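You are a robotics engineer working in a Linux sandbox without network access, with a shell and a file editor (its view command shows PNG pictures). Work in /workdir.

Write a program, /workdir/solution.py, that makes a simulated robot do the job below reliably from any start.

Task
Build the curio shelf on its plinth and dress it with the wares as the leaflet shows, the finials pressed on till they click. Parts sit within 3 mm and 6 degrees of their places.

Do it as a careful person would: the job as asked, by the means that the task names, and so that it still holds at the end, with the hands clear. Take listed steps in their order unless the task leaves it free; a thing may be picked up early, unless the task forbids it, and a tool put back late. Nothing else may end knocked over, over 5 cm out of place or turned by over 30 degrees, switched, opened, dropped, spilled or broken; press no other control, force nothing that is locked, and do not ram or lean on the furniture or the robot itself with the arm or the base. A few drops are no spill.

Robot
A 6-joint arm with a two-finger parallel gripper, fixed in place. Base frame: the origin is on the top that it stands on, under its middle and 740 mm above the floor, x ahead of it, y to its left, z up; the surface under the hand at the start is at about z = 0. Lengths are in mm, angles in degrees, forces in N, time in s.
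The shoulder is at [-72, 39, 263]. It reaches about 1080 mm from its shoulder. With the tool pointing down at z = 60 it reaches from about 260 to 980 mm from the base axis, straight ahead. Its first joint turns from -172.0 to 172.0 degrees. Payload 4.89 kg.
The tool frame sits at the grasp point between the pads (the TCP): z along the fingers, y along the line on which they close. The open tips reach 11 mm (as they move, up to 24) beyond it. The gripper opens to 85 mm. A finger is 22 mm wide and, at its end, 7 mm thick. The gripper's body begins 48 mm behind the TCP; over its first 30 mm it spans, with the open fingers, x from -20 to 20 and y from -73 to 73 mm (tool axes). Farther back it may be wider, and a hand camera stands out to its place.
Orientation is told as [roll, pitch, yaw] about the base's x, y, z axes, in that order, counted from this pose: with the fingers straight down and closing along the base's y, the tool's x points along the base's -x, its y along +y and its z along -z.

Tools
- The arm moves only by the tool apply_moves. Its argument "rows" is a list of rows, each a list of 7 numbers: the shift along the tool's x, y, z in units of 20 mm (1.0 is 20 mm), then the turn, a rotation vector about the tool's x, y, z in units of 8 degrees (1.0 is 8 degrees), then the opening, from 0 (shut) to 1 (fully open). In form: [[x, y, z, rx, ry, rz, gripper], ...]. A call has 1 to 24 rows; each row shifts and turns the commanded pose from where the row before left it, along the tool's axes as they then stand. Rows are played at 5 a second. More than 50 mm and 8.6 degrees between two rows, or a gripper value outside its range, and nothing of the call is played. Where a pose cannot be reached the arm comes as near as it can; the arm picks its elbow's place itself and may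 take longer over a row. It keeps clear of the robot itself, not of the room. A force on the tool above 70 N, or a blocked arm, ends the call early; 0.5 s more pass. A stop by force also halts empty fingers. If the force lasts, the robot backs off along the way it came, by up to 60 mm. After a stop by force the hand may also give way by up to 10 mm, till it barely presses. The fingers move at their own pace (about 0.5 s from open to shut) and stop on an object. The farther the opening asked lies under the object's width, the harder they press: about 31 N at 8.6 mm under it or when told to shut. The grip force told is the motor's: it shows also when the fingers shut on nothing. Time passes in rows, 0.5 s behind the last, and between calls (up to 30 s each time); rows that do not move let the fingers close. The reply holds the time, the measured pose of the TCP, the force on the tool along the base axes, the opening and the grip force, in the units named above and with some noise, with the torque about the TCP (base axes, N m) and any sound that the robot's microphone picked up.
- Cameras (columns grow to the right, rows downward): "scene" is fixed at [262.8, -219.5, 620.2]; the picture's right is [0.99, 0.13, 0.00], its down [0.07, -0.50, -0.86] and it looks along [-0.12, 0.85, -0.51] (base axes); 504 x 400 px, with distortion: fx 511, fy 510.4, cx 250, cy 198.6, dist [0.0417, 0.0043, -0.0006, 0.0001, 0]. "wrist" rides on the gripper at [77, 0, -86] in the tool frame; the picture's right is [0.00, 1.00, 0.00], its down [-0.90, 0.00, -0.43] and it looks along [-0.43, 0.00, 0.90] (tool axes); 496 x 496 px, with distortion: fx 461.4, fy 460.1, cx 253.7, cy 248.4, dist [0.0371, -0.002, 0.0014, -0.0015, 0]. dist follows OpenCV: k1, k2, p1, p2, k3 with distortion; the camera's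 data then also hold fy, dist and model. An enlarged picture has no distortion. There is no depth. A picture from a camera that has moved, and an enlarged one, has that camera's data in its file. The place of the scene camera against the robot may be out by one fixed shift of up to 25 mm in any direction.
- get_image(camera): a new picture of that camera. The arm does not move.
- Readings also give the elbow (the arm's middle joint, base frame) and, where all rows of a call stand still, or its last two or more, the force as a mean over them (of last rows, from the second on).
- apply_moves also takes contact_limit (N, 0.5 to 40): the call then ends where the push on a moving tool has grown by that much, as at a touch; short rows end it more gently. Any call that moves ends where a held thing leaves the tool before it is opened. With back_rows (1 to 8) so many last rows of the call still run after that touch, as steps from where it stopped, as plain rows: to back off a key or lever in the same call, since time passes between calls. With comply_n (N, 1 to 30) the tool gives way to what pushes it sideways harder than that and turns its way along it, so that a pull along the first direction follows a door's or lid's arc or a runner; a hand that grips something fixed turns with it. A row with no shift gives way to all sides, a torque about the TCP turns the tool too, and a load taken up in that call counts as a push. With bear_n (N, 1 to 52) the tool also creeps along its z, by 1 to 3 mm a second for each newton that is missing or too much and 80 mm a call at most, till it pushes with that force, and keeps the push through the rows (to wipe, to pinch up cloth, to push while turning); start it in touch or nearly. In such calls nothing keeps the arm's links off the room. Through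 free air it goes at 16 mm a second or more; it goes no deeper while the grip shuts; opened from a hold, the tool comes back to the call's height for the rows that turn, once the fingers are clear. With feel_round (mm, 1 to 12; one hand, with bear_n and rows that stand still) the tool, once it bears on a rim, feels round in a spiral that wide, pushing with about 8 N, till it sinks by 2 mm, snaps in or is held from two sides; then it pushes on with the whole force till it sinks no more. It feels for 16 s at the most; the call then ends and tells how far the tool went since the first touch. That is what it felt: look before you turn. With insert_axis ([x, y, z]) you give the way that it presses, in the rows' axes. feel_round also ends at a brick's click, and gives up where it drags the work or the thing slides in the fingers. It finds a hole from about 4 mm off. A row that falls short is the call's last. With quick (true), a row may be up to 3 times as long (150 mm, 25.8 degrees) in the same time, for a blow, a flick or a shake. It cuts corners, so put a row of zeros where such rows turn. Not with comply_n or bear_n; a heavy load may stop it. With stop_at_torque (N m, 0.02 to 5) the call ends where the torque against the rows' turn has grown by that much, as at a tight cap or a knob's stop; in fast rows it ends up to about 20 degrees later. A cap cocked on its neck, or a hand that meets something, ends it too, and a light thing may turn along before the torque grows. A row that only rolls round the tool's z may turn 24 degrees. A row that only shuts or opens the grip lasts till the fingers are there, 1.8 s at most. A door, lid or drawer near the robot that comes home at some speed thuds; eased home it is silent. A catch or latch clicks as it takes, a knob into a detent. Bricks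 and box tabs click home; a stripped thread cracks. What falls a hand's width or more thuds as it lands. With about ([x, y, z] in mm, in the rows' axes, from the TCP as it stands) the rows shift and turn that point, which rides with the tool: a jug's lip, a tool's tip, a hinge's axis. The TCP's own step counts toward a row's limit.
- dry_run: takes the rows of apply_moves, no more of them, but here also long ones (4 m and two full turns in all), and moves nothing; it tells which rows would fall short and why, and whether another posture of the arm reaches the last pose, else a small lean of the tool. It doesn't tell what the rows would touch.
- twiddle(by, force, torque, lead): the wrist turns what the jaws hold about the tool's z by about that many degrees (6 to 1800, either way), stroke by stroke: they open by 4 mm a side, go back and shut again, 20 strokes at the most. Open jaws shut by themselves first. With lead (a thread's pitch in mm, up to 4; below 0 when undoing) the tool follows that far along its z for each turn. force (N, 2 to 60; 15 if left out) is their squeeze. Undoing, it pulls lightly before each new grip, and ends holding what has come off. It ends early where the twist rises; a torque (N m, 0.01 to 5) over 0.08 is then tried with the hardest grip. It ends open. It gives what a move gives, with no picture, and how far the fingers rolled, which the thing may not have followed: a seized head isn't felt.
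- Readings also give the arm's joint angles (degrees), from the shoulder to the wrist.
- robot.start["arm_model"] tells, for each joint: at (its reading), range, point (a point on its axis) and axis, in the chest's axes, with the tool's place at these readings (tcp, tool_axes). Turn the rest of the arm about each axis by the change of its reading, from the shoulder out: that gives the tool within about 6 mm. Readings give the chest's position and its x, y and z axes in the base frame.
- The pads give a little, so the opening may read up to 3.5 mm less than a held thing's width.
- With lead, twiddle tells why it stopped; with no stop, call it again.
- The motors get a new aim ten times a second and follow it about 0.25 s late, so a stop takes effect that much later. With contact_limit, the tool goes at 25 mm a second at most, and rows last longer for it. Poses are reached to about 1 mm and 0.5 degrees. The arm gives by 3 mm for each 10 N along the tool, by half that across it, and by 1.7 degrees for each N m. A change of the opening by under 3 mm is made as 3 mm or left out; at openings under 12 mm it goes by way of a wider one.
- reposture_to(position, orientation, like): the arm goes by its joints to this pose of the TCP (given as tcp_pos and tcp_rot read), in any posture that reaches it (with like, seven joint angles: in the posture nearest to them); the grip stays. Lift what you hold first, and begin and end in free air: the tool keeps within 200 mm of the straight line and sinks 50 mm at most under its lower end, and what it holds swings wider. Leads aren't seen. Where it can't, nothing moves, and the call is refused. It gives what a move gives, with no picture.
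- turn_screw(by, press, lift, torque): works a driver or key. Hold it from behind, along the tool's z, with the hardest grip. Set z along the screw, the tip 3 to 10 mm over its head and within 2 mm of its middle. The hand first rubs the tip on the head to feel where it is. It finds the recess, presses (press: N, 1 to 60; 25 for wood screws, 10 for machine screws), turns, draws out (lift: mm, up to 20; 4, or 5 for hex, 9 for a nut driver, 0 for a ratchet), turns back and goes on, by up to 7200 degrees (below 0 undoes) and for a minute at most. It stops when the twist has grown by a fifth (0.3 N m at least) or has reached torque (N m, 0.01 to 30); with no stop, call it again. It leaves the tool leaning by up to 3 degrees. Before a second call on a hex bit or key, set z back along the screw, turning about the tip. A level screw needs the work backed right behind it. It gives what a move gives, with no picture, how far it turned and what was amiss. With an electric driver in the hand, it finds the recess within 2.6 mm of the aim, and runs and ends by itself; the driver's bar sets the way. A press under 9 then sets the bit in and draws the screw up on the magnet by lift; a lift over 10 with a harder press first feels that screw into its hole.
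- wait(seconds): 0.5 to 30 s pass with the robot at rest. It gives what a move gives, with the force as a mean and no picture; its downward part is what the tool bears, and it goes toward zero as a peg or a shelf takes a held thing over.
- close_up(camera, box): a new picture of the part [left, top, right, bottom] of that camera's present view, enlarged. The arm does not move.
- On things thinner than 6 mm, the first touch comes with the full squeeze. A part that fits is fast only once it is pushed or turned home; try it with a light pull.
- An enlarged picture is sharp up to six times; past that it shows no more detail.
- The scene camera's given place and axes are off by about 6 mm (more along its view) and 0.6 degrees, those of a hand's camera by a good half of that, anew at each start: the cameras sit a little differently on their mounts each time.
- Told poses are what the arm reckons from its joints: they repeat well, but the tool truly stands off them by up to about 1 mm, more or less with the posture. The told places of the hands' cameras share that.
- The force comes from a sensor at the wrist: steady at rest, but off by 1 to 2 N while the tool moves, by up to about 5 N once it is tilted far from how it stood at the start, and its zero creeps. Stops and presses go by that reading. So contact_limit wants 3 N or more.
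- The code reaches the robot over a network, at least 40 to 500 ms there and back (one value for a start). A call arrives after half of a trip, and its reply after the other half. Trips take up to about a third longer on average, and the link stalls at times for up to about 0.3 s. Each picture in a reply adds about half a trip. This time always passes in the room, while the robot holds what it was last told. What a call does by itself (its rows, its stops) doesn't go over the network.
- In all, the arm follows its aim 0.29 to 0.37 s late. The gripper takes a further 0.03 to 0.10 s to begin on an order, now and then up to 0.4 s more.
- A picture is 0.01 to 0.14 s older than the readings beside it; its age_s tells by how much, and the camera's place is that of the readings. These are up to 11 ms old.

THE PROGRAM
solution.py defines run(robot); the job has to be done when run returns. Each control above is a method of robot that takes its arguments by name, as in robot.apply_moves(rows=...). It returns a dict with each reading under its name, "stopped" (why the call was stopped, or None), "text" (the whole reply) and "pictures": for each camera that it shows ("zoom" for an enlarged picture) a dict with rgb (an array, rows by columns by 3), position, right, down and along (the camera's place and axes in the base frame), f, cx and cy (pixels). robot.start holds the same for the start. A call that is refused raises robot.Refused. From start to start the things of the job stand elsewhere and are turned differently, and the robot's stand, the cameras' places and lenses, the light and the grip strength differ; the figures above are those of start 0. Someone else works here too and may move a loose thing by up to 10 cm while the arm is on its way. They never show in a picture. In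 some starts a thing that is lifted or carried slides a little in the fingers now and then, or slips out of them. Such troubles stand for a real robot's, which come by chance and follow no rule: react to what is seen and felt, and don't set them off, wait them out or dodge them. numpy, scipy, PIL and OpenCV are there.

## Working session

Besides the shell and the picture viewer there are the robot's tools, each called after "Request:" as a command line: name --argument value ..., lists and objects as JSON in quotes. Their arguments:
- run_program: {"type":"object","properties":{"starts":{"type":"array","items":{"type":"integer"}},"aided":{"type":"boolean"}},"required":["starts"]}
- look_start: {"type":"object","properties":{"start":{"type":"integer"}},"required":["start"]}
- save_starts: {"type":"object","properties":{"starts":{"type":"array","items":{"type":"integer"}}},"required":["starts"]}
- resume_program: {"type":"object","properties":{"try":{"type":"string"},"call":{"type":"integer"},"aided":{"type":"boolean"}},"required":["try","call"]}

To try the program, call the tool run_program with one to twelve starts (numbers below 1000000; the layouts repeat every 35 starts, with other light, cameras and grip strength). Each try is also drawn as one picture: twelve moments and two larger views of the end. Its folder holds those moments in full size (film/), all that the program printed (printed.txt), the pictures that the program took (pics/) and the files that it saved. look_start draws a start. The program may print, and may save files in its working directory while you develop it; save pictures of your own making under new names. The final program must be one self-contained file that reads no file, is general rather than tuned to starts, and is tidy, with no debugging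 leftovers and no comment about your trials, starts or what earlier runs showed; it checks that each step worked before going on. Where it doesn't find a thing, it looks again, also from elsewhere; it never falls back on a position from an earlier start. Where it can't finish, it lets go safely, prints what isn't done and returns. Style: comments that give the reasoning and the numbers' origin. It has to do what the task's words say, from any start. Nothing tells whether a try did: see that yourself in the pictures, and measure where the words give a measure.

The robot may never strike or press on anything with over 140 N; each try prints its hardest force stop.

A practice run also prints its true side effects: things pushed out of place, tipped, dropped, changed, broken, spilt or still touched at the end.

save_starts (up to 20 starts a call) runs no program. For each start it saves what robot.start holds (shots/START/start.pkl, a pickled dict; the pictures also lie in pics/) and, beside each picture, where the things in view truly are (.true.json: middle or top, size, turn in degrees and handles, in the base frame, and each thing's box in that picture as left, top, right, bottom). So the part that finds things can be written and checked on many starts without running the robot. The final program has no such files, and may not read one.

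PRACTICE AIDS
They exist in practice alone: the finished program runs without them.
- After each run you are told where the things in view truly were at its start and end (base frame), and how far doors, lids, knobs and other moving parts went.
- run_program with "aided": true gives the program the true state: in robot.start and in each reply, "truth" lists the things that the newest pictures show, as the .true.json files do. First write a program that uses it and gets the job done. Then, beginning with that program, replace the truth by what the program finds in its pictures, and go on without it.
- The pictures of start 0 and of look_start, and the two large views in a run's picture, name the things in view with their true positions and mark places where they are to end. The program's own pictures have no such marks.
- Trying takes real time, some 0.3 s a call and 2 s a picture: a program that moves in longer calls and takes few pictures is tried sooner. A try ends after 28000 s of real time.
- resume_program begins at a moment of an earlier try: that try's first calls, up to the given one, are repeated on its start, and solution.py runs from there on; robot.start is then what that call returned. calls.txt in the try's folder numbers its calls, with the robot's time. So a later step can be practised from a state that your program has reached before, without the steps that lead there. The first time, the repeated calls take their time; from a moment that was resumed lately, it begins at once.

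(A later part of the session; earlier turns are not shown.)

```bash
cd /workdir/dev; sed -n 520,800p e_job.py
```

```text
            tool, miss = seat @ inverse(self.grip), difference(raised(seat, height), now)
            dbg(' miss',miss)
            # The hand itself comes to rest up to 0.7 mm off its aim.
            if look and np.hypot(*miss[:2]) < 1 and np.abs(miss[3:]).max() < 0.8:
                break
            if self.room([raised(tool, height)]) < 0:
                raise Trouble(f"the {self.held.name} has slid too far in the fingers")
            self.follow(line(self.arm.aim, raised(tool, height), 6, 3) + [raised(tool, height)])
        return tool

    def feel_down(self, tool, seated):
        """Lowers the hand to pose tool by feel, giving way where a chamfer leads the part aside.

        Returns whether it got to under seated mm from there. Some 5 N on a board's free end would
        tip it up, so the push is kept under 4 N; the arm gives by about 0.3 mm for each newton.
        """
        arm, heights = self.arm, []
        self.follow([arm.aim] * 3)
        rest = arm.force
        while len(heights) < 6 or heights[-6] - heights[-1] > 0.5:
            push = arm.force - rest
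            heights.append(arm.tool[2, 3] - tool[2, 3])
            if push[2]>1 or np.hypot(*push[:2])>.6: dbg('  feel',heights[-1],tool[:3,:3].T@(arm.tool-tool)[:3,3],tool[:3,:3].T@push)
            if heights[-1] < -1 or heights[-1] < seated and push[2] > 2:
                break
            aside = np.clip(0.35 * push[:2], -0.6, 0.6) * (np.hypot(*push[:2]) > 0.5)
            self.follow([shift(*aside, np.clip(0.4 * (push[2] - 3.8), -1.2, 0.5)) @ arm.aim] * 3)
        dbg(' down',heights[-1],difference(tool,arm.tool),arm.force-rest,len(heights))
        return heights[-1] < seated

    def lower(self, locate):
        """Lets the held part down into its seat; where it catches, again a little to one side."""
        part = self.held
        above = entry_depth(part.shape) + 3
        for dx, dy in ((0, 0), (0, 0), (2, 0), (-2, 0), (0, 2), (0, -2)):
            tool = self.line_up(locate, above) @ self.grip @ shift(dx, dy, 0) @ inverse(self.grip)
            self.move(raised(tool, above), 3)
            # A finial's last millimetres need the firm push.
            if self.feel_down(tool, 4 if part.shape is FINIAL else 2):
                return
            self.move(raised(self.arm.aim, 10), 3)
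        self.shelf_lost = True
        raise Trouble(f"the {part.name} doesn't go into its place")

    def press(self, part, offset):
        """Presses a finial onto its pin with one fingertip, and returns whether it clicked.

        It stands outside the uprights, where a push of 8 N tips the boards up. So the hand is
        rolled till the other fingertip hangs 3 mm over the top board's middle, to hold that down.
        A push beside the axis would cant the finial and jam it, and a rolled fingertip bears with
        its inner edge: that edge is put on the axis, or offset mm outside it.
        """
        arm, top = self.arm, carry(part.pose, FINIAL.high * Z)
        outward = heading(self.plinth.pose[:3, 0] * (part.place[0, 3] + 20))
        roll = np.degrees(np.arcsin((FINIAL.high[2] + RECESS_DEPTH - 3) / (FULL_GAP + 7.5)))
        tools = [hand_pose(top, outward - 90 * side) @ turn(X, -side * roll)
                 @ shift(0, side * (offset - FULL_GAP / 2), -finger_reach(FULL_GAP))
                 for side in (1, -1)]
        arm.set_fingers(FULL_GAP)
        tool = min(tools, key=lambda T: abs(posture(T)[5]) + 10 * (self.room([raised(T, 15)]) < 5))
        self.travel(raised(tool, 25), [tool])
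        self.move(raised(tool, 3), 6, contact_limit=5)
        fingertip, clicks, rest = carry(inverse(tool), top), arm.clicks, arm.force[2]
        # Each step adds some 2.5 N, which both tips share; the click takes about 14 on the finial.
        for _ in range(30):
            # The arm gives sideways too: keep over the pin.
            stray = (top - carry(arm.tool, fingertip))[:2]
            self.follow([shift(*0.6 * stray, -1.5) @ arm.aim])
            if arm.clicks > clicks or arm.force[2] - rest > 42:
                break
        dbg(' press',offset,arm.force[2]-rest,arm.clicks-clicks)
        eased = raised(tool, 3)
        self.follow(line(arm.aim, eased, 1.5) + line(eased, raised(tool, 30), 9))
        return arm.clicks > clicks

    def let_go(self):
        """Opens the fingers and draws them back along their own line."""
        arm, part = self.arm, self.held
        part.pose, self.held = arm.tool @ self.grip, None
        arm.set_fingers(self.taken.gap)
        self.move(drawn_back(arm.aim, part.shape, part.pose), 10)

    def put_home(self, part, goal):
        """Puts the held part in its place on the shelf, and checks that it sits there."""
        arm, shape = self.arm, part.shape
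        hover = raised(goal @ inverse(self.grip), entry_depth(shape) + SAG + 8)
        if shape in BOARDS:
            # A board hides what is under it, so the shelf is measured from beside it.
            sides = [hover @ shift(0, y, 0) for y in (-60, 60)]
            self.travel(max(sides, key=lambda T: self.room([T])))
            view = arm.look()
            self.see_held(view)
            self.see_shelf(view)
            seat = nearest_like(shape, self.seat(part), goal)
            self.move(raised(seat, entry_depth(shape) + SAG + 8) @ inverse(self.grip), 15)
        else:
            self.travel(hover)
        self.lower(lambda view: self.seat(part, view))
        self.let_go()

        view = arm.look()
        seat, spin = self.seat(part, view), 7 if shape is TEAPOT else 2
        found = track(view, shape, seat,
                      lambda slide: on_level(seat, slide, slide, 2 * slide, spin * slide),
                      self.things(part), [seat @ turn(axis, 9) for axis in (X, -X, Y, -Y)])
        part.pose = nearest_like(shape, found.pose, seat)
        dbg(' placed',difference(seat, part.pose),*found[1:])
        if merit(found) < 0.3 or not self.sits_well(part):
            part.lose()
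            raise Trouble(f"the {part.name} doesn't seem to sit well")
        self.finish(part)

    def sits_well(self, part):
        seat = self.seat(part)
        miss = np.abs(difference(seat, nearest_like(part.shape, part.pose, seat)))
        if part.shape in BOARDS + UPRIGHTS:
            # Slots leave no choice of place, but a tenon may catch.
            return np.hypot(*miss[:2]) < 3 and miss[2] < 2 and miss[3:].max() < 1.5
        if part.shape is LID:
            # Nor does the teapot's mouth; caught on its rim the lid leans by 11 degrees.
            return np.hypot(*miss[:2]) < 3.5 and miss[2] < 2.5 and miss[3:].max() < 7
        # The task allows 3 mm and 6 degrees; the rest is left for the errors of measuring.
        return np.hypot(*miss[:2]) < 2 and miss[2] < 3 and miss[3:].max() < 3.5

    def finish(self, part):
        """Marks a part that sits in its place as done; a finial only once it has clicked."""
        part.pose, part.refound = nearest_like(part.shape, part.pose, self.seat(part)), False
        if part.shape is FINIAL:
            part.pose = self.seat(part)
            if not any(self.press(part, offset) for offset in (0.3, 1.5, -1)):
                raise Trouble(f"the {part.name} didn't click")
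        part.done = True

    def put_aside(self, part, goal):
        """Puts the held part down at a pose on the table, or in the rack."""
        arm = self.arm
        self.travel(raised(goal @ inverse(self.grip), 45))
        if goal[2, 3] > 10 and part.shape in UPRIGHTS:
            self.lower(lambda view: goal)
        else:
            with contextlib.suppress(Trouble):      # however it sits, the touch will tell
                self.see_held(arm.look(part.shape, arm.tool @ self.grip))
            tool = nearest_like(part.shape, goal, arm.aim @ self.grip) @ inverse(self.grip)
            near = raised(tool, 6)
            self.follow(line(arm.aim, near, 4) + line(near, raised(tool, -2), 1.5), contact_limit=4)
            dbg(' aside',difference(tool,self.arm.tool),self.arm.force)
        self.let_go()
        part.pose = nearest_like(part.shape, goal, part.pose)
        if not self.refit(part, arm.look(part.shape, part.pose)):
            part.lose()

    def put_down(self):
        """Rids the hand of the part that it holds, standing it up if that can be done."""
        part = self.held
        with contextlib.suppress(Trouble):
            self.see_held(self.arm.look())
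        axis = tilt_of(part.shape, self.arm.tool @ self.grip)[0]
        for rest in (np.eye(4), resting(part.shape, axis, tilts(part.shape)[0])):
            for goals in self.parking(part, rest):
                move = self.best_move(part, None, goals, 62)
                if move:
                    with contextlib.suppress(Trouble):
                        self.put_aside(part, move[1])
                    if not self.held:
                        return
                    self.back_off()
        raise Trouble(f"there is no place to put down the {part.name}")

    def back_off(self):
        """Draws the hand back: with a load straight up, with bare fingers along their line."""
        aim = self.arm.aim
        self.move(raised(aim, 20) if self.held else aim @ shift(0, 0, -45), 5, contact_limit=15)

    # ---- The whole

    def bring(self, part, grip, goal, put):
        dbg('==',part.name,put.__name__,part.pose[:3,3],goal[:3,3],np.degrees(posture(part.pose@grip.hold)[3:]).round(),np.degrees(posture(goal@grip.hold)[3:]).round())
        self.take(part, grip)
        put(part, goal)

    def advance(self, part):
        """One try at getting the part into its place, or to where it can be taken better."""
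        if self.shelf_lost:
            self.find_shelf()
        if self.held:
            self.put_down()
        if part in self.loose():
            self.look_round(part)
        # The part that is due gets a second search; the others may yet turn up.
        while lost := [p for p in self.parts if p.pose is None and p.searches < 1 + (p is part)]:
            self.find_again(lost[0])
        due = not self.ahead_of(part)
        if part.pose is None:
            if due:
                raise DeadEnd(f"the {part.name} is not to be seen")
        elif part.refound and due and self.sits_well(part):
            self.finish(part)
        elif step := self.next_step(part):
            step()
        elif due and part.refound:
            raise DeadEnd(f"there is no way to take the {part.name}")
        elif due:
            part.lose()
            raise Trouble(f"the {part.name} needs a closer look")

    def work_on(self, part, finished, attempts):
        """Tries so often at most to get on with the part, till finished() is true."""
        self.tried, self.shoved = [], []
        for _ in range(attempts):
            if finished():
                return
            dbgsnap(self)
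            try:
                self.advance(part)
            except Trouble as trouble:
                dbg('TROUBLE',trouble)
                print(f"Trying again: {trouble}.")
                with contextlib.suppress(Trouble):
                    self.back_off()

    def needs_help(self, part):
        """Whether something has to be done now for a part that is due later."""
        return self.held or (not part.searches if part.pose is None else self.next_step(part))

    def inspect_shelf(self):
        """Looks into the finished shelf from its front and its back."""
        middle = carry(self.plinth.pose, 110 * Z)
        front = heading(self.plinth.pose[:3, 1]) - heading(middle - WAIST)
        views = [self.arm.look() for yaw in (front, front + 180)
                 if self.face(middle, 400, yaw + np.array([0, 25, -25, 50, -50]), (-35, -20, 0))]
        dbg('inspect',len(views))
        for part in self.upset(self.parts, views):
            dbg('UPSET',part.name)
            part.lose()

    def build(self):
        # A part that has been upset is due again, so there may be more rounds than parts.
        for _ in range(len(self.parts) + 8):
            part = next((p for p in self.parts if not p.done), None)
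            if part is None:
                return
            for later in self.loose():
                self.work_on(later, lambda: later is part or not self.needs_help(later), 5)
            self.work_on(part, lambda: part.done or self.ahead_of(part), ATTEMPTS)
            if not (part.done or self.ahead_of(part)):
                raise DeadEnd(f"the {part.name} couldn't be put in its place")
            if all(p.done for p in self.parts):
                self.inspect_shelf()

    def withdraw(self):
        """Leaves the hand empty and high up."""
        with contextlib.suppress(Trouble):
            if self.held:
                self.put_down()
        with contextlib.suppress(Trouble):
            if self.held:       # for want of a better place, on whatever is under it
                self.move(raised(self.arm.aim, -self.arm.aim[2, 3]), 5, contact_limit=4)
                self.let_go()
        with contextlib.suppress(Trouble):
            self.travel(hand_pose(self.point(500, 430), self.bearing))


def run(robot):
    job = Job(Arm(robot))
    try:
        job.survey()
        job.build()
    except DeadEnd as reason:
        print(f"Stopping: {reason}.")
    job.withdraw()
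    missing = [p.name for p in job.parts if not p.done]
    print(f"Not in place: {', '.join(missing)}." if missing else "The shelf is built and dressed.")
```

```bash
cd /workdir/dev; cat d_world.py
```

```text
# ------------------------------------------------------------------------------------------------
# The kit, and finding it on the table
# ------------------------------------------------------------------------------------------------

class Trouble(Exception):
    """A step can't go on as planned, but may be tried again."""


class DeadEnd(Exception):
    """The job can't be finished."""


class Part:
    """A part of the kit: where it is (None while unknown), and its place in the plinth's frame."""

    def __init__(self, name, shape, x=0, z=0):
        self.name, self.shape, self.place = name, shape, shift(x, 0, z)
        self.pose = self.last_seen = None
        self.stand = None       # an upright's place in the rack
        self.done, self.searches = False, 0
        self.refound = False    # whether it has been searched for and found, and not touched since

    def lose(self):
        self.last_seen, self.pose = carry(self.pose, self.shape.middle), None
        self.done, self.searches = False, 0


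def leaflet_steps():
    """The parts in the leaflet's order; x runs to the right as one faces the name plate."""
    return [Part("left medium upright", MEDIUM, -120, 22),
            Part("middle medium upright", MEDIUM, 0, 22),
            Part("tallest upright", TALLEST, 120, 22),
            Part("red cup", RED_CUP, -60, 22 - RECESS_DEPTH),
            Part("vase", VASE, 62, 22 - RECESS_DEPTH),
            Part("long board", LONG_BOARD, -48, 82),
            Part("tall upright", TALL, -92, 92),
            Part("white cup", WHITE_CUP, -44, 92 - RECESS_DEPTH),
            Part("lower short upright", SHORT, 24, 92),
            Part("short board", SHORT_BOARD, 73, 132),
            Part("upper short upright", SHORT, 52, 142),
            Part("blue cup", BLUE_CUP, 88, 142 - RECESS_DEPTH),
            Part("top board", TOP_BOARD, -20, 182),
            Part("left finial", FINIAL, -20 - PIN_X, 192),
            Part("right finial", FINIAL, -20 + PIN_X, 192),
            Part("teapot", TEAPOT, -20, 192 - RECESS_DEPTH),
            Part("lid", LID, -20, 192 - RECESS_DEPTH + LID_SEAT)]


GOOD_MERIT = 0.38
SHEET = Shape("dark", [block((-1300, 1300), (-1300, 1300), (-100, 0))])
SAG = 12        # about as far as a part may slide down between the pads at once


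def merit(found):
    """One number for a fit. True ones reach 0.6 to 0.95; look-alikes mostly stay under 0.45."""
    return found.support * min(1, found.fill / 0.75) * min(1, found.seen / 40)


def distinct(shape, poses):
    """The poses, without those that lie in the same place as an earlier one."""
    middles = [carry(T, shape.middle) for T in poses]
    return [T for i, T in enumerate(poses)
            if all(np.linalg.norm(middles[i] - m) > 12 for m in middles[:i])]


def both_ways(shape, T):
    """T, and T turned end for end: a rough outline hardly tells which way round a thing lies."""
    middle = pose(carry(T, shape.middle))
    return [T] if is_spun(shape, T) else [T, middle @ turn(Z, 180) @ inverse(middle) @ T]


def rival_poses(shape, T):
    """Poses that a distant picture can't tell from T."""
    if shape is TEAPOT:
        return [T @ turn(Z, yaw) for yaw in range(0, 360, 24)]
    return both_ways(shape, T)


class Clutter:
    """Whatever else stands about, as a map of cells that are taken up to one height."""

    CELL, CORNER, CELLS = 5, np.array([-1300, -1300]), 520

    def __init__(self, taken, height):
        self.away = distance_transform_edt(~taken) * self.CELL if taken.any() else taken + 1e3
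        self.low, self.high = np.r_[self.CORNER, 0], np.r_[-self.CORNER, height]
        outlines = cv2.findContours(np.uint8(taken), cv2.RETR_EXTERNAL, cv2.CHAIN_APPROX_SIMPLE)[0]
        self.solids = [np.array([(*xy, z) for xy in outline[:, 0] * self.CELL + self.CORNER
                                 for z in (0, height)]) for outline in outlines]

    def depth(self, points):
        cells = ((points[:, :2] - self.CORNER) / self.CELL).round().astype(int)
        column, row = np.clip(cells, 0, self.CELLS - 1).T
        return -np.maximum(self.away[row, column], points[:, 2] - self.high[2])

    @classmethod
    def level(cls, views, images, z):
        return sum(view.level(image, z, cls.CORNER, cls.CELL, cls.CELLS)
                   for view, image in zip(views, images))

    @classmethod
    def table_outline(cls, views):
        """The corners of the rectangle round the table top."""
        table = cls.level(views, [v.mask("table") for v in views], 0) > 0.6
        table = cv2.morphologyEx(table.astype(np.uint8), cv2.MORPH_OPEN, np.ones((7, 7)))
        outline = max(cv2.findContours(table, cv2.RETR_EXTERNAL, cv2.CHAIN_APPROX_SIMPLE)[0],
                      key=cv2.contourArea)
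        return cv2.boxPoints(cv2.minAreaRect(outline)) * cls.CELL + cls.CORNER

    @classmethod
    def mapped(cls, views, known, outline):
        """Maps of unknown things. A cell is free from the height at which table shows in it."""
        unknown = [v.usable * v.apart_from(known) for v in views]
        table = [v.mask("table") * u for v, u in zip(views, unknown)]
        on_table = cv2.fillConvexPoly(np.zeros((cls.CELLS,) * 2, np.uint8),
                                      ((outline - cls.CORNER) / cls.CELL).astype(np.int32), 1)
        taken = (cls.level(views, unknown, 0) > 0.9) & (cv2.erode(on_table, np.ones((7, 7))) > 0)
        maps = []
        for z, height in ((0, 35), (30, 70), (65, 110)):
            taken &= cls.level(views, table, z) < 0.4
            taken = cv2.morphologyEx(taken.astype(np.uint8), cv2.MORPH_OPEN, np.ones((3, 3))) > 0
            maps.append((cls(taken, height), np.eye(4)))
        return maps


def walls(outline):
    """What the arm keeps out of, round the table.

    The robot stands at a free corner, and walls run along the edges far from it. Furniture may
    stand beyond the other two; next to the robot, whose own links need the room, there is none.
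    """
    wall = Shape("white", [block((10, 300), (-1500, 1500), (0, 1500))])
    furniture = Shape("dark", [block((150, 600), (450 * way, 1500 * way), (0, 1500))
                               for way in (1, -1)])
    for a, b in zip(outline, np.roll(outline, -1, axis=0)):
        out = unit((a + b) / 2 - outline.mean(0))
        yield wall if a @ out > 550 else furniture, turn(Z, heading(out)) @ shift(a @ out, 0, 0)


class Bench:
    """What is known of the table, and the moves and looks that keep it up to date."""

    def __init__(self, arm):
        self.arm, self.parts = arm, leaflet_steps()
        self.plinth = Part("plinth", PLINTH)
        self.rack = Part("rack", RACK)
        self.leaflet = Part("leaflet", LEAFLET)
        self.fixed, self.outline = [(STAND, np.eye(4))], None
        self.clutter = [(Clutter(np.zeros((Clutter.CELLS,) * 2, bool), 0), np.eye(4))]
        self.held = self.grip = None        # the part in the hand, and its pose in the tool frame
        self.shaken = False                 # whether a fall may have upset other things
        self.shelf_lost = False             # whether there are signs that the plinth has been moved
        # The scene camera is aimed at the work.
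        scene = arm.robot.start["pictures"]["scene"]
        eye, along = np.array(scene["position"]), np.array(scene["along"])
        self.bearing = heading(eye - along * eye[2] / along[2] - WAIST)

    def point(self, radius, z=0, turned=0):
        """A point so far from the robot towards the work, or at a bearing turned from that."""
        return carry(shift(*WAIST[:2], z) @ turn(Z, self.bearing + turned), radius * X)

    def things(self, *without):
        if self.held:
            self.held.pose = self.arm.tool @ self.grip
        everything = [self.plinth, self.rack, self.leaflet] + self.parts
        return [(p.shape, p.pose) for p in everything if p.pose is not None and p not in without]

    def obstacles(self, *without):
        return self.things(self.held, *without) + self.fixed + self.clutter

    def loose(self):
        """The parts that lie on the table."""
        return [p for p in self.parts if p.pose is not None and p is not self.held
                and lowest(p.shape, p.pose) < 4]

    # ---- Getting about

    def hand(self):
        """The gap between the fingers, and points all over what they hold."""
        if self.held:
            return self.arm.gap, carry(self.grip, self.held.shape.skin)
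        return self.arm.opening, NO_LOAD

    def room(self, poses):
        """The least room for the hand as it is now, with its load, at these poses."""
        gap, load = self.hand()
        return hand_clearance(poses, gap, self.obstacles(), load)

    def sight(self, part, T, tool):
        """The share of the part at pose T that other things leave in sight of the hand's camera."""
        points, eye = carry(T, part.shape.core[:40]), (tool @ MOUNT)[:3, 3]
        hidden = [shape.hides(carry(inverse(U), points), carry(inverse(U), eye), 0)
                  for shape, U in self.things(part)]
        return 1 - np.any(hidden, axis=0).mean()

    def clear_routes(self, start, goal, gap, load, obstacles):
        # Any loose part may have been moved since it was seen, so cross above the tallest of them.
        tallest = max([10] + [p.shape.high[2] for p in self.loose() if p.shape not in UPRIGHTS])
        aloft = obstacles + [(SHEET, shift(0, 0, tallest - 8))]

        def room(poses):
            return hand_clearance(poses, gap, obstacles, load)

        def room_aloft(poses):
            """A load may sag in the fingers on the way."""
            sagged = [raised(T, -SAG) for T in poses[::2]] if len(load) else []
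            return hand_clearance(poses + sagged, gap, aloft, load)
        return routes(start, goal, room, room_aloft)

    def has_way(self, T, gap, load, obstacles):
        """Whether a clear way leads from pose T to the free air high over the work."""
        above = hand_pose(self.point(550, 430), self.bearing)
        return any(self.clear_routes(T, above, gap, load, obstacles))

    def way_to(self, goal, then=()):
        """A clear path to goal, from where the arm can go on to the poses then; or None."""
        start, step = self.arm.aim, 30 if self.held else 45
        for A, B in self.clear_routes(start, goal, *self.hand(), self.obstacles()):
            over = sweep(A, B, step)
            if self.arm.reaches([A, *over[::-(len(over) // 8 + 1)][::-1], goal, *then]):
                # The arm lags by a third of a second: a still row stops it cutting a corner.
                legs = line(start, A, step), over, line(B, goal, step)
                return [T for leg in legs for T in leg + leg[-1:]]
            dbg('dry run fails')
        return None

    def follow(self, path, **options):
        """Plays a path and returns why it stopped short, or None. A lost load is a Trouble."""
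        gap = self.arm.gap
        stop = self.arm.play(path, **options)
        if stop: dbg('stop',stop[:90],self.arm.tool[:3,3],self.arm.force,self.arm.gap)
        if self.held and (self.arm.gap < gap - 4 or stop and "left" in stop):
            part = self.held
            self.arm.set_fingers(0)
            dbg('DROP',self.held.name,stop,self.arm.gap,(self.arm.tool@self.grip)[:3,3])
            if self.arm.gap > 3:        # a tapered part can slide a long way and still be held
                raise Trouble(f"the {part.name} slid in the fingers")
            self.held, self.shaken, part.pose = None, True, self.arm.tool @ self.grip
            part.lose()
            raise Trouble(f"the {part.name} slipped out of the fingers")
        return stop

    def move(self, goal, step, **options):
        """Goes straight to goal, in rows of step mm, and settles there."""
        return self.follow(line(self.arm.aim, goal, step) + [goal], **options)

    def travel(self, goal, then=()):
        path = self.way_to(goal, then)
        if path is None:
            raise Trouble("there is no clear way for the arm")
        if self.follow(path):
            raise Trouble("the arm was stopped on its way")

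    def face(self, point, distance, yaws=(0, 35, -35, 70, -70, 110, -110, 150, -150),
             leans=(0, -15, 15, -30, 30)):
        """Aims the camera at point, from the first free one of these directions (0 is outward)."""
        if not self.held and hand_clearance([self.arm.aim], FULL_GAP, self.obstacles()) > 20:
            self.arm.opening = FULL_GAP     # open fingers hide less of the picture's middle
        outward = heading(point - WAIST)
        for further, lean, yaw in itertools.product((0, 80), leans, yaws):
            T = look_pose(point, outward + yaw, distance + further, lean)
            if arm_at(T)[1] > 6 and self.room([T]) > 20:
                path = self.way_to(T)
                if path and not self.follow(path):
                    return True
        return False

    # ---- Finding things

    def sweep_views(self, offsets, rings):
        """Pictures from high up, at these bearings from the work's, on (radius, lean) rings."""
        views = []
        for radius, lean in rings:
            # Right of -92 degrees the stand's post is in the forearm's way.
            bearings = np.unique(np.maximum(self.bearing + np.array(offsets), -92))
            if heading(self.arm.aim[:3, 3] - WAIST) > bearings.mean():
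                bearings = bearings[::-1]
            for bearing in bearings:
                T = hand_pose(self.point(radius, 430, bearing - self.bearing), bearing, lean)
                path = self.way_to(T) if self.room([T]) > 20 else None
                if path and not self.follow(path):
                    views.append(self.arm.look())
        return views

    def first_sweep(self):
        return self.sweep_views((-50, -25, 0, 25, 50), ((500, 0), (430, 22)))

    def second_sweep(self):
        return self.sweep_views((-62, -37, -12, 12, 37, 62), ((680, 8), (480, 12)))

    def search(self, views, shape, rest, count=4):
        """Fits of a shape that rests on the table as in the pose rest, the best first."""
        if not views:
            return []
        others = self.things()
        # From one yaw to the next the shape's ends move by about 9 mm.
        step = 360 if is_spun(shape, rest) else np.clip(500 / shape.radius, 3, 30)
        yaws = np.arange(0, 360, step)
        # The leaflet hides all behind it, so only its foot marks its place clearly.
        probe = LEAFLET_FOOT if shape is LEAFLET else shape
        likely = (T for T in candidates(views, probe, rest, self.point(600), 750, yaws, others)
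                  if inside(self.outline, T[:3, 3]) > 0.2 * probe.radius - 5)
        fits = [fit(views, shape, U, on_level(U, 0.3, 0.1), others, 5 + shape.radius / 20)
                for T in itertools.islice(likely, count) for U in both_ways(probe, T)]
        return sorted(fits, key=merit, reverse=True)

    def inspect(self, part, T):
        """Takes a close picture of what seems to be the part at pose T, and fits it there."""
        if not self.face(carry(T, part.shape.middle), 220 + 0.5 * part.shape.radius):
            return Fit(T, 0.0, 0.0, 0.0)
        view = self.arm.look(part.shape, T)
        return max((fit([view], part.shape, U, on_level(U), self.things(part), 6)
                    for U in rival_poses(part.shape, T)), key=merit)

    def find(self, part, views):
        """Looks for a part as the kit is laid out. A close picture has to agree."""
        fits = self.search(views, part.shape, usual_rest(part.shape))
        for T in distinct(part.shape, [f.pose for f in fits if merit(f) > 0.35])[:3]:
            close = self.inspect(part, T)
            dbg('find',part.name,T[:2,3].round(),'close',close.pose[:3,3],heading(close.pose[:3,0]),*close[1:])
            if merit(close) > GOOD_MERIT:
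                part.pose = close.pose
                return

    def look_from_sides(self, point, distance, *enlarged):
        """Pictures of a point from four sides, or as many of them as the arm can get to."""
        yaws = np.array([-135, -45, 45, 135]) * (1 if posture(self.arm.aim)[5] > 0 else -1)
        return [self.arm.look(*enlarged) for yaw in yaws
                if self.face(point, distance, (yaw, yaw + 25, yaw - 25))]

    def can_rest(self, shape, T, others):
        """Whether a part can be at pose T: in nothing, and steady on the table or on something."""
        skin, core = carry(T, shape.skin), carry(T, shape.core)
        within = sum((s.depth(carry(inverse(U), core)) > 0).mean() for s, U in others
                     if (shape, s) != (LID, TEAPOT))
        # Things of the same size and colour may stand about; they were there before.
        if within > 0.15 or (self.clutter[0][0].depth(core) >= 0).mean() > 0.6:
            return False
        # A ware has many ways to lie on the bare table; a flat part lies on a face.
        steady = shape not in BOARDS + UPRIGHTS or np.abs(T[2, :3]).max() > 0.98
        return (steady and abs(skin[:, 2].min()) < 4
                or clearance(skin, self.things() + self.clutter) < 4)

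    def search_anyhow(self, views, shape, centre, radius, hints, others):
        """Fits of a shape in any pose near centre, the best first; hints are poses to try too."""
        if len(views) < 2:
            return []
        freedom, fits = (5, 5, 5, 10, 10, 10), []
        poses = tumbled(views, shape, centre, radius, others, self.clutter)
        # A round ware shows few edges when it stands on its foot or rim, and so scores low there.
        rests = [resting(shape, Y, tilt) for tilt in (0, tilts(shape)[0])]
        poses += [pose(carry(T, shape.middle) - carry(rest, shape.middle)) @ rest
                  for T in distinct(shape, poses)[:2] for rest in rests if is_spun(shape, rest)]
        for T in hints + poses:
            found = fit(views, shape, T, freedom, others, 4)
            if 0.4 < merit(found) < 0.85:       # it may have settled on some of the edges only
                found = max(found, fit(views, shape, found.pose, freedom, others, 8), key=merit)
            dbg('  anyhow',carry(found.pose,shape.middle),found.pose[2,:3],*found[1:],self.can_rest(shape,found.pose,others))
            if merit(found) > 0.35 and self.can_rest(shape, found.pose, others):
                fits.append(found)
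        # A pose that is mostly hidden may fit well by chance.
        return sorted(fits, key=lambda f: (0.4 - merit(f)) * np.sqrt(f.seen))

    def pick_out(self, part, views, spot, others):
        """The pose of a part that lies anyhow near a spot, from far views, then close; or None."""
        shape, fits = part.shape, []
        # What falls near its place, or near the rack, may well have dropped in.
        places = [T for T in (part.pose, self.plinth.pose @ part.place, part.stand)
                  if T is not None and (T is part.pose or plan_distance(T[:3, 3], spot) < 60)]
        hints = [raised(T, height) for T in places for height in (0, 8)]
        guesses = [f.pose for f in self.search_anyhow(views, shape, spot, 170, hints, others)]
        for T in distinct(shape, guesses[:1] + places + distinct(shape, guesses)[1:3]):
            if all(merit(f) < 0.8 for f in fits):
                middle = carry(T, shape.middle)
                close = self.look_from_sides(middle, 230 + shape.radius, shape, T)
                dbg('close',part.name,middle,len(close))
                likely = both_ways(shape, T) + hints
                fits += self.search_anyhow(close, shape, middle, 20, likely, others)[:1]
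        found = max(fits, key=merit, default=None)
        if found is None or merit(found) < 0.58:
            return None
        dbg('FOUND',part.name,carry(found.pose,shape.middle),found.pose[2,:3],merit(found))
        return right_way_up(shape, levelled(shape, found.pose))

    def upset(self, parts, views):
        """Those of the parts that the views show not to be where they were."""
        def has_moved(p):
            found = fit(views, p.shape, p.pose, (2, 2, 2, 2, 2, 2), self.things(p), 3)
            moved = np.linalg.norm(carry(found.pose - p.pose, p.shape.middle))
            dbg('  check',p.name,moved,*found[1:])
            # From this far, woodwork that hasn't moved scores 0.7 and more, and wares 0.6.
            least = 0.55 if p.shape.colour == "wood" else 0.4
            return found.seen > 100 and (merit(found) < least or moved > 5.5)
        # A finial that has clicked is fast.
        return [p for p in parts if not (p.done and p.shape is FINIAL) and has_moved(p)]

    def woodwork(self):
        """The plinth with the boards and uprights built on it, and the shape of them all."""
        wood = [self.plinth] + [p for p in self.parts if p.done and p.shape in BOARDS + UPRIGHTS]
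        return wood, joined([(p.shape, p.place) for p in wood])

    def move_shelf(self, T):
        """Notes that the plinth, with all that stands on it, is at pose T."""
        change = T @ inverse(self.plinth.pose)
        for p in [self.plinth] + [p for p in self.parts if p.done]:
            p.pose = change @ p.pose

    def find_shelf(self):
        """Looks for the shelf round where it stood: someone may have moved it by up to 10 cm."""
        (wood, shape), T, self.shelf_lost = self.woodwork(), self.plinth.pose, False
        views = self.look_from_sides(carry(T, shape.middle), 480)
        if not views:
            return
        others = self.things(*wood, *(p for p in self.parts if p.done))
        yaws = heading(T[:3, 0]) + np.arange(-60, 61, 3)
        likely = candidates(views, shape, np.eye(4), T[:3, 3], 130, yaws, others)
        found = max((fit(views, shape, U, on_level(U, 0.3, 0.1), others, 12)
                     for U in (T, *itertools.islice(likely, 4))), key=merit)
        dbg('SHELF',difference(T,found.pose),*found[1:])
        if merit(found) > 0.5:
            self.move_shelf(found.pose)

    def find_near(self, part, spot):
        """Looks for a part round a spot, and for any that its fall has upset there."""
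        views = self.look_from_sides(spot * (1, 1, 0.5), 420)
        dbg('near',part.name,spot,len(views))
        if self.upset([self.plinth], views):
            self.find_shelf()
        near = [p for p in self.parts
                if self.shaken and p.pose is not None and plan_distance(p.pose[:3, 3], spot) < 250]
        doubtful, self.shaken = self.upset(near, views), False
        # A small shape may fit a piece of a larger one, but not the other way round.
        for p in sorted([part, *doubtful], key=lambda p: -p.shape.radius):
            # One that was only covered passes the test once the thing on it is known.
            if p is not part and not self.upset([p], views):
                doubtful.remove(p)
            elif (T := self.pick_out(p, views, spot, self.things(*doubtful))) is not None:
                p.pose, p.done, p.refound = T, False, True
                doubtful = [other for other in doubtful if other is not p]
        for p in self.upset(doubtful, views):
            dbg('UPSET',p.name)
            p.lose()
        return part.pose is not None

    def find_again(self, part):
        """Looks for a lost part round where it was last seen, then all over the table."""
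        part.searches += 1
        if part.last_seen is not None and self.find_near(part, part.last_seen):
            return
        shape, views = part.shape, self.first_sweep() + self.second_sweep()
        fits = [found for tilt in (0, tilts(shape)[0])
                for found in self.search(views, shape, resting(shape, Y, tilt), 8)
                if merit(found) > 0.3 and self.can_rest(shape, found.pose, self.things())]
        for T in distinct(shape, [f.pose for f in sorted(fits, key=merit, reverse=True)])[:3]:
            if self.find_near(part, carry(T, shape.middle)):
                return

    def find_kit(self, views):
        """Finds what hasn't been found yet, the large things first: they then mask the pictures."""
        fixtures = (self.plinth, PLINTH), (self.leaflet, LEAFLET), (self.rack, FULL_RACK)
        for thing, shape in fixtures:
            if thing.pose is None:
                fits = self.search(views, shape, np.eye(4), 6)
                dbg('find',shape.colour,[round(float(merit(f)),2) for f in fits[:3]])
                if not fits or merit(fits[0]) < 0.42:
                    return False
                thing.pose = fits[0].pose
        if not self.arm.optics.calibrated:
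            self.fill_rack()
            self.study_plinth()
            for thing, shape in fixtures[1:]:
                T = flat(thing.pose)
                thing.pose = fit(views, shape, T, on_level(T, 0.1, 0.03), (), 8).pose
            self.fill_rack()
        for part in sorted(self.parts, key=lambda p: -p.shape.radius):
            if part.pose is None:
                self.find(part, views)
        return all(p.pose is not None for p in self.parts)

    def fill_rack(self):
        uprights = [p for p in self.parts if p.shape in UPRIGHTS]
        for shape, T in zip(RACK_ORDER, RACK_PLACES):
            part = next(p for p in uprights if p.shape is shape)
            part.pose = part.stand = self.rack.pose @ T
            uprights.remove(part)

    def survey(self):
        """The first look round: the table and its walls, the kit, and what else stands there."""
        arm = self.arm
        # An arm that starts beyond the post has to swing clear of it before it draws in.
        start = posture(arm.aim)
        if start[0] < np.radians(-105):
            arm.play(sweep(arm.aim, from_posture(np.r_[np.radians(-100), start[1:]]), 45))
        views = self.first_sweep() or [arm.look()]
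        arm.optics.learn_table(views, self.point(450))
        self.outline = Clutter.table_outline(views)
        self.fixed += walls(self.outline)
        dbg('table',self.outline.round().tolist(),[T[:2,3].round().tolist() for s,T in self.fixed[1:]])
        if not self.find_kit(views):
            views += self.second_sweep()
            self.find_kit(views)
        if not arm.optics.calibrated:
            raise DeadEnd("the plinth, the rack or the leaflet is not to be seen")
        for part in self.parts:
            if part.pose is None:
                self.find_again(part)
        self.clutter = Clutter.mapped(views, self.things(), self.outline)

    def study_plinth(self):
        """Looks at the plinth from all sides, to calibrate the camera and find the name plate."""
        T = self.plinth.pose
        along = heading(T[:3, 0]) - heading(T[:3, 3] - WAIST)
        yaws = sorted((along + k * 90 + 180) % 360 - 180 for k in range(4))
        views = [self.arm.look() for yaw, distance in zip(yaws, (300, 230, 300, 230))
                 if self.face(carry(T, 22 * Z), distance, (yaw, yaw + 20, yaw - 20))]
        T = calibrate(self.arm.optics, views, PLINTH, T, self.things(self.plinth))

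        def plate(U):
            """How much less red the pictures are where the plate would be: it is brass."""
            points = carry(U, NAME_PLATE)
            shown = [1 - v.sample(v.mask("wood"), v.project(points)[0]).mean() for v in views
                     if carry(inverse(U), v.camera[:3, 3])[1] < -90]
            return np.mean(shown) if shown else 0.5
        dbg('mount',difference(np.eye(4),self.arm.optics.mount_error),'plate',plate(T),plate(T@turn(Z,180)),len(views),'offset',self.arm.offset)
        T = max(T, T @ turn(Z, 180), key=plate)
        self.plinth.pose = fit(views, PLINTH, T, on_level(T), self.things(self.plinth), 2).pose

    def free_spots(self, part):
        """Bare places in easy reach where the part could be put down: roomy ones near it first."""
        scored, obstacles = [], self.obstacles(part)
        for turned, radius in itertools.product(range(-60, 61, 4), range(380, 760, 30)):
            spot = self.point(radius, 0, max(turned, -80 - self.bearing))
            edge = inside(self.outline, spot)
            # Past 120 mm round the part even a leaning hand has no use for more room.
            reach = 80 + part.shape.radius
            room = min(edge, reach + clearance(np.array([[*spot[:2], 5, reach]]), obstacles))
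            if room > min(part.shape.radius, 30) + 20 and edge > part.shape.radius + 40:
                scored.append((0.05 * np.linalg.norm(spot - part.pose[:3, 3]) - room, spot))
        spots = []
        for _, spot in sorted(scored, key=lambda pair: pair[0]):
            if all(np.linalg.norm(spot - other) > 80 for other in spots):
                spots.append(spot)
        return spots[:5]
```

```bash
cd /workdir/dev; cat c_arm.py; cat build.sh wrap.py final.py ed.py
```

```text
# ------------------------------------------------------------------------------------------------
# The arm: reach, clearance, routes and moves
# ------------------------------------------------------------------------------------------------

# Link sizes as robot.start["arm_model"] gives them.
WAIST = np.array([60.0, 0, 263])        # on the first joint's axis, at the shoulder's height
UPPER_ARM, FOREARM, WRIST_LINK, SIDE_STEP, HAND = 425, 392, 100, 134, 242
FULL_STRETCH = 811                      # shoulder to the forearm's end with the elbow bent by 14
POST = np.array([-82, -142, 598])       # the top of a post on the robot's stand
STAND = Shape("dark", [block((-180, 180), (-200, 200), (0, 125))])     # with the 20 mm it keeps off
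FULL_GAP = 85
NO_LOAD = np.zeros((0, 3))


def hand_pose(position, yaw, lean=0.0):
    """Fingers down, the camera facing along yaw. A lean below 0 tips the fingers that way too."""
    return pose(position) @ turn(Z, yaw) @ turn(Y, lean) @ pose(axes=np.diag([-1.0, 1, -1]))


def raised(T, height):
    return shift(0, 0, height) @ T


def arm_axes(waist, pitch):
    """Unit vectors: outward, to the arm's left, and along the short wrist link."""
    out = np.array([np.cos(waist), np.sin(waist), 0])
    return out, np.array([-out[1], out[0], 0]), out * np.cos(pitch) - Z * np.sin(pitch)


def posture(T):
    """Waist angle, wrist's reach, TCP height, and the wrist's pitch, swing and roll (radians).

    Blending these gives moves that swing round the robot and never overwind the last joint.
    """
    x, z = T[:3, 0], T[:3, 2]
    wrist = T[:3, 3] - HAND * z - WAIST
    waist = np.arctan2(wrist[1], wrist[0]) - np.arcsin(min(1, SIDE_STEP / np.hypot(*wrist[:2])))
    out, left, _ = arm_axes(waist, 0)
    link = unit(cross(z, left))
    return np.array([waist, wrist @ out, T[2, 3], np.arctan2(-link[2], link @ out),
                     np.arccos(z @ left), np.arctan2(cross(x, link) @ z, -link @ x)])


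def from_posture(u):
    """The pose for a posture, drawn in as far as the arm's length demands."""
    waist, reach, height, pitch, swing, roll = u
    out, left, link = arm_axes(waist, pitch)
    z = left * np.cos(swing) + cross(left, link) * np.sin(swing)
    x = -link * np.cos(roll) - cross(z, link) * np.sin(roll)
    rise = height - HAND * z[2] - WRIST_LINK * link[2] - WAIST[2]
    reach = min(reach, np.sqrt(max(FULL_STRETCH ** 2 - rise ** 2, 0)) + WRIST_LINK * link @ out)
    position = WAIST + reach * out + SIDE_STEP * left + HAND * z
    return pose((*position[:2], height), np.column_stack([x, cross(z, x), z]))


def arm_at(T):
    """Rows of centre and radius that cover the arm up to the gripper, and the pose's slack.

    The slack tells how far, in mm or degrees, T lies within the nearest of the arm's limits.
    """
    waist, _, _, pitch, swing, roll = posture(T)
    out, left, link = arm_axes(waist, pitch)
    wrist = T[:3, 3] - HAND * T[:3, 2]
    end = wrist - WRIST_LINK * link - SIDE_STEP * left
    stretch = np.linalg.norm(end - WAIST)
    slack = min(stretch - 165, FULL_STRETCH + 1 - stretch, (end - WAIST) @ out - 60,
                168 - abs(np.degrees(roll)), 72 - abs(np.degrees(swing) - 90))
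    if slack < -3:
        return None, slack
    lift = np.arctan2(end[2] - WAIST[2], (end - WAIST) @ out) + np.arccos(
        (stretch ** 2 + UPPER_ARM ** 2 - FOREARM ** 2) / (2 * stretch * UPPER_ARM))
    elbow = WAIST + UPPER_ARM * (out * np.cos(lift) + Z * np.sin(lift))
    upper_arm = np.linspace(WAIST, elbow, 8) + 138 * left
    forearm = np.linspace(elbow, end, 12) + 7 * left
    # The arm refuses to bring its forearm nearer to the post, or its hand nearer to the post or
    # to its own links, than dry runs tell here.
    post = np.linspace(POST * (1, 1, 0), POST, 16)
    hand = carry(T, [(0, 0, 0), (0, 0, -HAND), (0, 0, -120), (80, 0, -100)])
    slack = min(slack, cdist(forearm, post).min() - 102, cdist(hand, post).min() - 105,
                cdist(hand, upper_arm).min() - 150, cdist(hand, forearm).min() - 85)
    corner = end + SIDE_STEP * left
    links = [(upper_arm[3:], 65), (forearm, 52),
             (np.linspace(end - 20 * left, corner, 5), 50),
             (np.linspace(corner - 25 * link, wrist, 4), 50),
             (np.linspace(wrist - 25 * T[:3, 2], wrist + 110 * T[:3, 2], 5), 47)]
    return np.vstack([np.column_stack([centres, np.full(len(centres), radius)])
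                      for centres, radius in links]), slack


@functools.cache
def hand_skin(gap):
    """Points all over the gripper, in the tool frame; closest together on the fingertips."""
    rest = [block((-20, 20), (-38, 38), (-48, -80)), turned((38, -76), (38, -140)),
            block((60, 102), (-17, 17), (-77, -128)),       # the camera,
            block((30, 70), (-17, 17), (-100, -135)),       # its bracket
            block((-57, -35), (-17, 17), (-82, -135))]      # and the gripper's plug
    solids = finger_solids(gap) + rest
    return np.vstack([surface_points(s, 4 if s[:, 2].max() > 0 else 9) for s in solids])


def box_distances(points, shape, T):
    """Points in the frame of a shape at pose T, and how far at least they are from it."""
    local = T[:3, :3].T @ (points.T - T[:3, 3:])
    return local.T, np.maximum(shape.low[:, None] - local, local - shape.high[:, None]).max(0)


def clearance(points, things, least=40.0):
    """The least distance of points (or spheres, with a radius added) to (shape, pose) pairs."""
    radii = points[:, 3] if points.shape[1] > 3 else np.zeros(len(points))
    for shape, T in things:
        local, distances = box_distances(points[:, :3], shape, T)
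        near = distances < radii + least
        if near.any():
            least = min(least, (-shape.depth(local[near]) - radii[near]).min())
    return least


def hand_clearance(poses, gap, things, load=NO_LOAD):
    """The least room, up to 25 mm, for arm, hand and a load's points; -inf if out of reach."""
    spheres, slacks = zip(*map(arm_at, poses))
    if min(slacks) < -2.5:
        return -np.inf
    # The room runs out steadily past a limit, so that an arm that has strayed there finds back.
    # The arm's outline is known less well than the hand's, so it keeps 8 mm more.
    least = clearance(np.vstack(spheres) + (0, 0, 0, 8), things, 25 + 10 * min(0, *slacks))
    skin, poses = np.vstack([hand_skin(round(gap)), load]), np.array(poses)
    # Only what comes near a ball round the skin needs the test point by point.
    for piece in (skin[skin[:, 2] > -45], skin[skin[:, 2] <= -45]):
        middle = (piece.min(0) + piece.max(0)) / 2
        radius, middles = cdist([middle], piece).max(), (poses @ (*middle, 1))[:, :3]
        for thing in things:
            near = poses[box_distances(middles, *thing)[1] < radius + least]
            if len(near):
                least = clearance(np.vstack([carry(T, piece) for T in near]), [thing], least)
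    return least


def line(A, B, step, turn_step=7.0):
    """Poses from A (left out) straight to B, at most step mm and turn_step degrees apart."""
    change = difference(A, B)
    count = int(max(np.linalg.norm(change[:3]) / step, np.linalg.norm(change[3:]) / turn_step)) + 1
    return [nudged(A, change * (i + 1) / count) for i in range(count)]


def sweep(A, B, step):
    """Like line, but blending the postures."""
    a, b = posture(A), posture(B)
    count = 1
    while True:
        poses = [from_posture(u) for u in np.linspace(a, b, count + 1)]
        changes = np.array([difference(P, Q) for P, Q in zip(poses, poses[1:])])
        excess = max(np.linalg.norm(changes[:, :3], axis=1).max() / step,
                     np.linalg.norm(changes[:, 3:], axis=1).max() / 8.2)
        if excess <= 1:
            return poses[1:]
        count = int(count * excess) + 1


def ways_up(T):
    """Ways to rise from T, for each mm of height: plumb, along the fingers, outward and inward."""
    out = unit((T[:3, 3] - WAIST) * (1, 1, 0))
    return Z, -T[:3, 2] / max(-T[2, 2], 0.5), Z + 0.6 * out, Z - 0.6 * out


def routes(start, goal, room, room_aloft):
    """Yields the upper corners of clear ways up from start, across and down, plainest first.

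    room tells the least room along a list of poses. Each way is as low as leaves 18 mm across.
    """
    ends = start, goal

    @functools.cache
    def top(end, *rise):
        return from_posture(posture(shift(*rise) @ ends[end]))

    @functools.cache
    def leads_up(end, *rise):
        return room(line(ends[end], top(end, *rise), 12)) > min(room([ends[end]]), 7) - 1

    @functools.cache
    def leads_across(a, b):
        return room_aloft(sweep(top(*a), top(*b), 14)) > 18

    for choice in sorted(itertools.product(range(4), repeat=2), key=sum):
        for height in min(start[2, 3], goal[2, 3]) + np.arange(0, 450, 25):
            a, b = ((end, *max(0, height - T[2, 3]) * ways_up(T)[choice[end]])
                    for end, T in enumerate(ends))
            if leads_across(a, a) and leads_across(b, b):
                if not (leads_up(*a) and leads_up(*b)):
                    break
                if leads_across(a, b):
                    yield top(*a), top(*b)
                    break


class Arm:
    """Moves the hand and takes pictures. aim is the commanded pose, tool the measured one."""

    def __init__(self, robot):
        self.robot, self.optics = robot, Optics()
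        self.opening, self.offset, self.clicks = FULL_GAP, np.zeros(3), 0
        self.note(robot.start)
        # The TCP readings and the hand camera's told place differ by a small fixed shift.
        self.offset = self.look().tool[:3, 3] - self.tool[:3, 3]
        self.note(robot.start)
        self.aim = self.tool

    def note(self, reply):
        roll, pitch, yaw = reply["tcp_rot"]
        self.tool = (pose(reply["tcp_pos"] + self.offset) @ turn(Z, yaw) @ turn(Y, pitch)
                     @ turn(X, roll) @ hand_pose((0, 0, 0), 0))
        self.gap, self.text = reply["finger_gap"], reply["text"]
        self.force = np.array(reply.get("mean force", reply["ft_force"]))
        self.clicks += "snap" in str(reply.get("heard"))

    def rows(self, poses):
        changes = [difference(A, B) for A, B in zip([self.aim] + poses, poses)]
        return [[*map(float, c / (20, 20, 20, 8, 8, 8)), float(self.opening / FULL_GAP)]
                for c in changes]

    def reaches(self, poses):
        """Whether the arm can go straight from one of these poses to the next, by a dry run."""
        try:
            return "fall short" not in self.robot.dry_run(rows=self.rows(poses))["text"]
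        except self.robot.Refused:      # too long to be tried at once; the move itself will tell
            return True

    def play(self, poses, **options):
        """Goes through the poses, a row each. Returns why it stopped short, or None."""
        for first in range(0, len(poses), 24):
            chunk = poses[first:first + 24]
            try:
                reply = self.robot.apply_moves(rows=self.rows(chunk), **options)
            except self.robot.Refused as refusal:
                return str(refusal)
            self.note(reply)
            stop = reply["stopped"] or ("out of reach" if "out of reach" in self.text else None)
            self.aim = self.tool if stop else chunk[-1]
            if stop:
                return stop
        # Rows are relative, so small errors in the aim would add up. In free air the hand rests
        # within 0.7 mm of the true aim: move the reckoning halfway there.
        if np.linalg.norm(self.force) < 3:
            self.aim = nudged(self.aim, 0.5 * difference(self.aim, self.tool))
        return None

    def set_fingers(self, opening):
        self.opening = float(np.clip(opening, 0, FULL_GAP))
        return self.play([self.aim] * 3)

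    def look(self, shape=None, T=None):
        """A hand camera picture; enlarged round a shape at pose T, if that is small in it."""
        reply = None
        if shape is not None:
            local = carry(inverse(self.tool @ MOUNT) @ T, shape.corners)
            pixels = local[:, :2] / np.maximum(local[:, 2:], 20) * FOCAL + PICTURE / 2
            low, high = np.clip([pixels.min(0), pixels.max(0)], 0, PICTURE)
            # Keep 15 mm of the surroundings in the picture; past 4 times there is no more to gain.
            margin = 15 * FOCAL / max(local[:, 2].mean(), 20)
            half = max((high - low).max() / 2 + margin, PICTURE / 8)
            if half < 0.42 * PICTURE:
                x, y = np.clip((low + high) / 2, half, PICTURE - half)
                box = [int(v) for v in (x - half, y - half, x + half, y + half)]
                reply = self.robot.close_up(camera="wrist", box=box)["pictures"]["zoom"]
        if reply is None:
            reply = self.robot.get_image(camera="wrist")["pictures"]["wrist"]
        return View(reply, self.gap, self.optics)


def look_pose(point, yaw, distance, lean=0.0):
    """The hand's pose that has point in the middle of the picture, at that distance."""
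    T = hand_pose((0, 0, 0), yaw, lean)
    return pose(point - carry(T @ MOUNT, distance * Z)) @ T


#!/bin/bash
# build.sh file... : dev build with the logging wrapper
cd /workdir/dev; cat a_shapes.py b_vision.py c_arm.py "$@" wrap.py > ../solution.py; python3 -m py_compile ../solution.py


# ---- DEV WRAPPER ----
import pickle, time, traceback
np.set_printoptions(precision=2,suppress=True,linewidth=200)
class Logged:
    def __init__(s,robot): s.robot=robot; s.start=robot.start; s.Refused=robot.Refused; s.log=[('start',{},s.strip(robot.start))]
    @staticmethod
    def strip(r):
        r=dict(r); r['pictures']={k:{a:b for a,b in p.items() if a!='rgb'} for k,p in r.get('pictures',{}).items()}; return r
    def __getattr__(s,name):
        def call(**kw):
            r=getattr(s.robot,name)(**kw); s.log.append((name,kw,s.strip(r))); return r
        return call
_run=run
def run(robot):
    global LOG
    LOG=Logged(robot); t0=time.time()
    try: _run(LOG)
    except BaseException: print(' | '.join(l.strip() for l in traceback.format_exc().split('\n')[3:] if '~~' not in l and '^^' not in l)[-330:])
    finally:
        dbgsnap(JOB); pickle.dump(SNAPS,open('snaps.pkl','wb'))
        pickle.dump(LOG.log,open('log.pkl','wb')); pickle.dump(FITS,open('fits.pkl','wb')); open('trace.txt','w').write('\n'.join(TRACE))
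        print('calls',len(LOG.log),'real %.0f cpu %.0f'%(time.time()-t0,time.process_time()))
TRACE=[]
def dbg(*a):
    TRACE.append('[%d] '%(len(LOG.log)-1)+' '.join('%.2f'%x if isinstance(x,float) else str(x) for x in a))
FITS=[]
def dbgname(shape):
    return next((k for k,v in globals().items() if v is shape),None) or (shape.solids,shape.rims)
def dbgfit(views,shape,start,whiten,others,reach,T):
    if len(views)<3: FITS.append(dict(call=len(LOG.log)-1,calls=[v.call for v in views],shape=dbgname(shape),start=start,whiten=whiten,others=[(dbgname(s),U) for s,U in others],reach=reach,T=T,mount=views[0].optics.mount_error,table=views[0].optics.table))
_init=View.__init__
def _view_init(s,*a): _init(s,*a); s.call=len(LOG.log)-1
View.__init__=_view_init
def snapshot(job):
    a=job.arm
    return dict(call=len(LOG.log)-1,mount=a.optics.mount_error,table=a.optics.table,aim=a.aim,tool=a.tool,gap=a.gap,opening=a.opening,offset=a.offset,
        parts=[{k:v for k,v in vars(p).items() if k not in('shape','place')} for p in job.parts+[job.plinth,job.rack,job.leaflet]],
        held=job.parts.index(job.held) if job.held else None,grip=job.grip,outline=job.outline,bearing=job.bearing,shaken=job.shaken,
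        fixed=[(s.colour,s.solids,T) for s,T in job.fixed],clutter=[(np.packbits(c.away==0),c.high[2]) for c,T in job.clutter])
def restore(job,S):
    a=job.arm; a.optics.mount_error,a.optics.table,a.optics.calibrated=S['mount'],S['table'],True
    a.aim,a.tool,a.gap,a.opening,a.offset=S['aim'],S['tool'],S['gap'],S['opening'],S['offset']
    for p,d in zip(job.parts+[job.plinth,job.rack,job.leaflet],S['parts']): vars(p).update({k:v for k,v in d.items() if k!='place'})
    job.held=None if S['held'] is None else job.parts[S['held']]; job.grip=S['grip']; job.outline=S['outline']; job.bearing=S['bearing']; job.shaken=S.get('shaken',True)
    job.fixed=[(STAND,np.eye(4))]+list(walls(job.outline))
    job.clutter=[(Clutter(np.unpackbits(b).reshape(520,520)>0,h),np.eye(4)) for b,h in S['clutter']]
SNAPS=[]
def dbgsnap(job): SNAPS.append(snapshot(job))
_jinit=Job.__init__
def _job_init(s,arm):
    global JOB
    arm.robot.start['pictures'].setdefault('scene',dict(position=[0,0,900.],along=[1,0,-1.]))
    _jinit(s,arm); JOB=s
    if RESUME:
        import base64,zlib
        S=pickle.loads(zlib.decompress(base64.b64decode(RESUME))); s.survey=lambda: restore(s,S)
Job.__init__=_job_init
RESUME=None
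"""final.py : the deliverable, without the practice hooks"""
import re
parts=[]
for f in ('a_shapes.py','b_vision.py','c_arm.py','d_world.py','e_job.py'):
    lines=[l.rstrip() for l in open(f).read().split('\n') if not re.search(r'\bdbg(fit|snap)?\(',l)]
    parts.append('\n'.join(lines).strip('\n'))
s=re.sub(r'\n{4,}','\n\n\n','\n\n\n'.join(parts))+'\n'
open('../solution.py','w').write(s); compile(s,'solution.py','exec')
print(len(s.split('\n')),'lines;',sum(len(l)>100 for l in s.split('\n')),'over 100;',sum(len(l)>110 for l in s.split('\n')),'over 110')
def sub(f,a,b,n=1):
    s=open(f).read(); assert s.count(a)>=1,(f,a); open(f,'w').write(s.replace(a,b) if n==0 else s.replace(a,b,n))
def cut(f,a,b,new):
    s=open(f).read(); i=s.index(a); j=s.index(b,i) if b else len(s); open(f,'w').write(s[:i]+new+s[j:])
```

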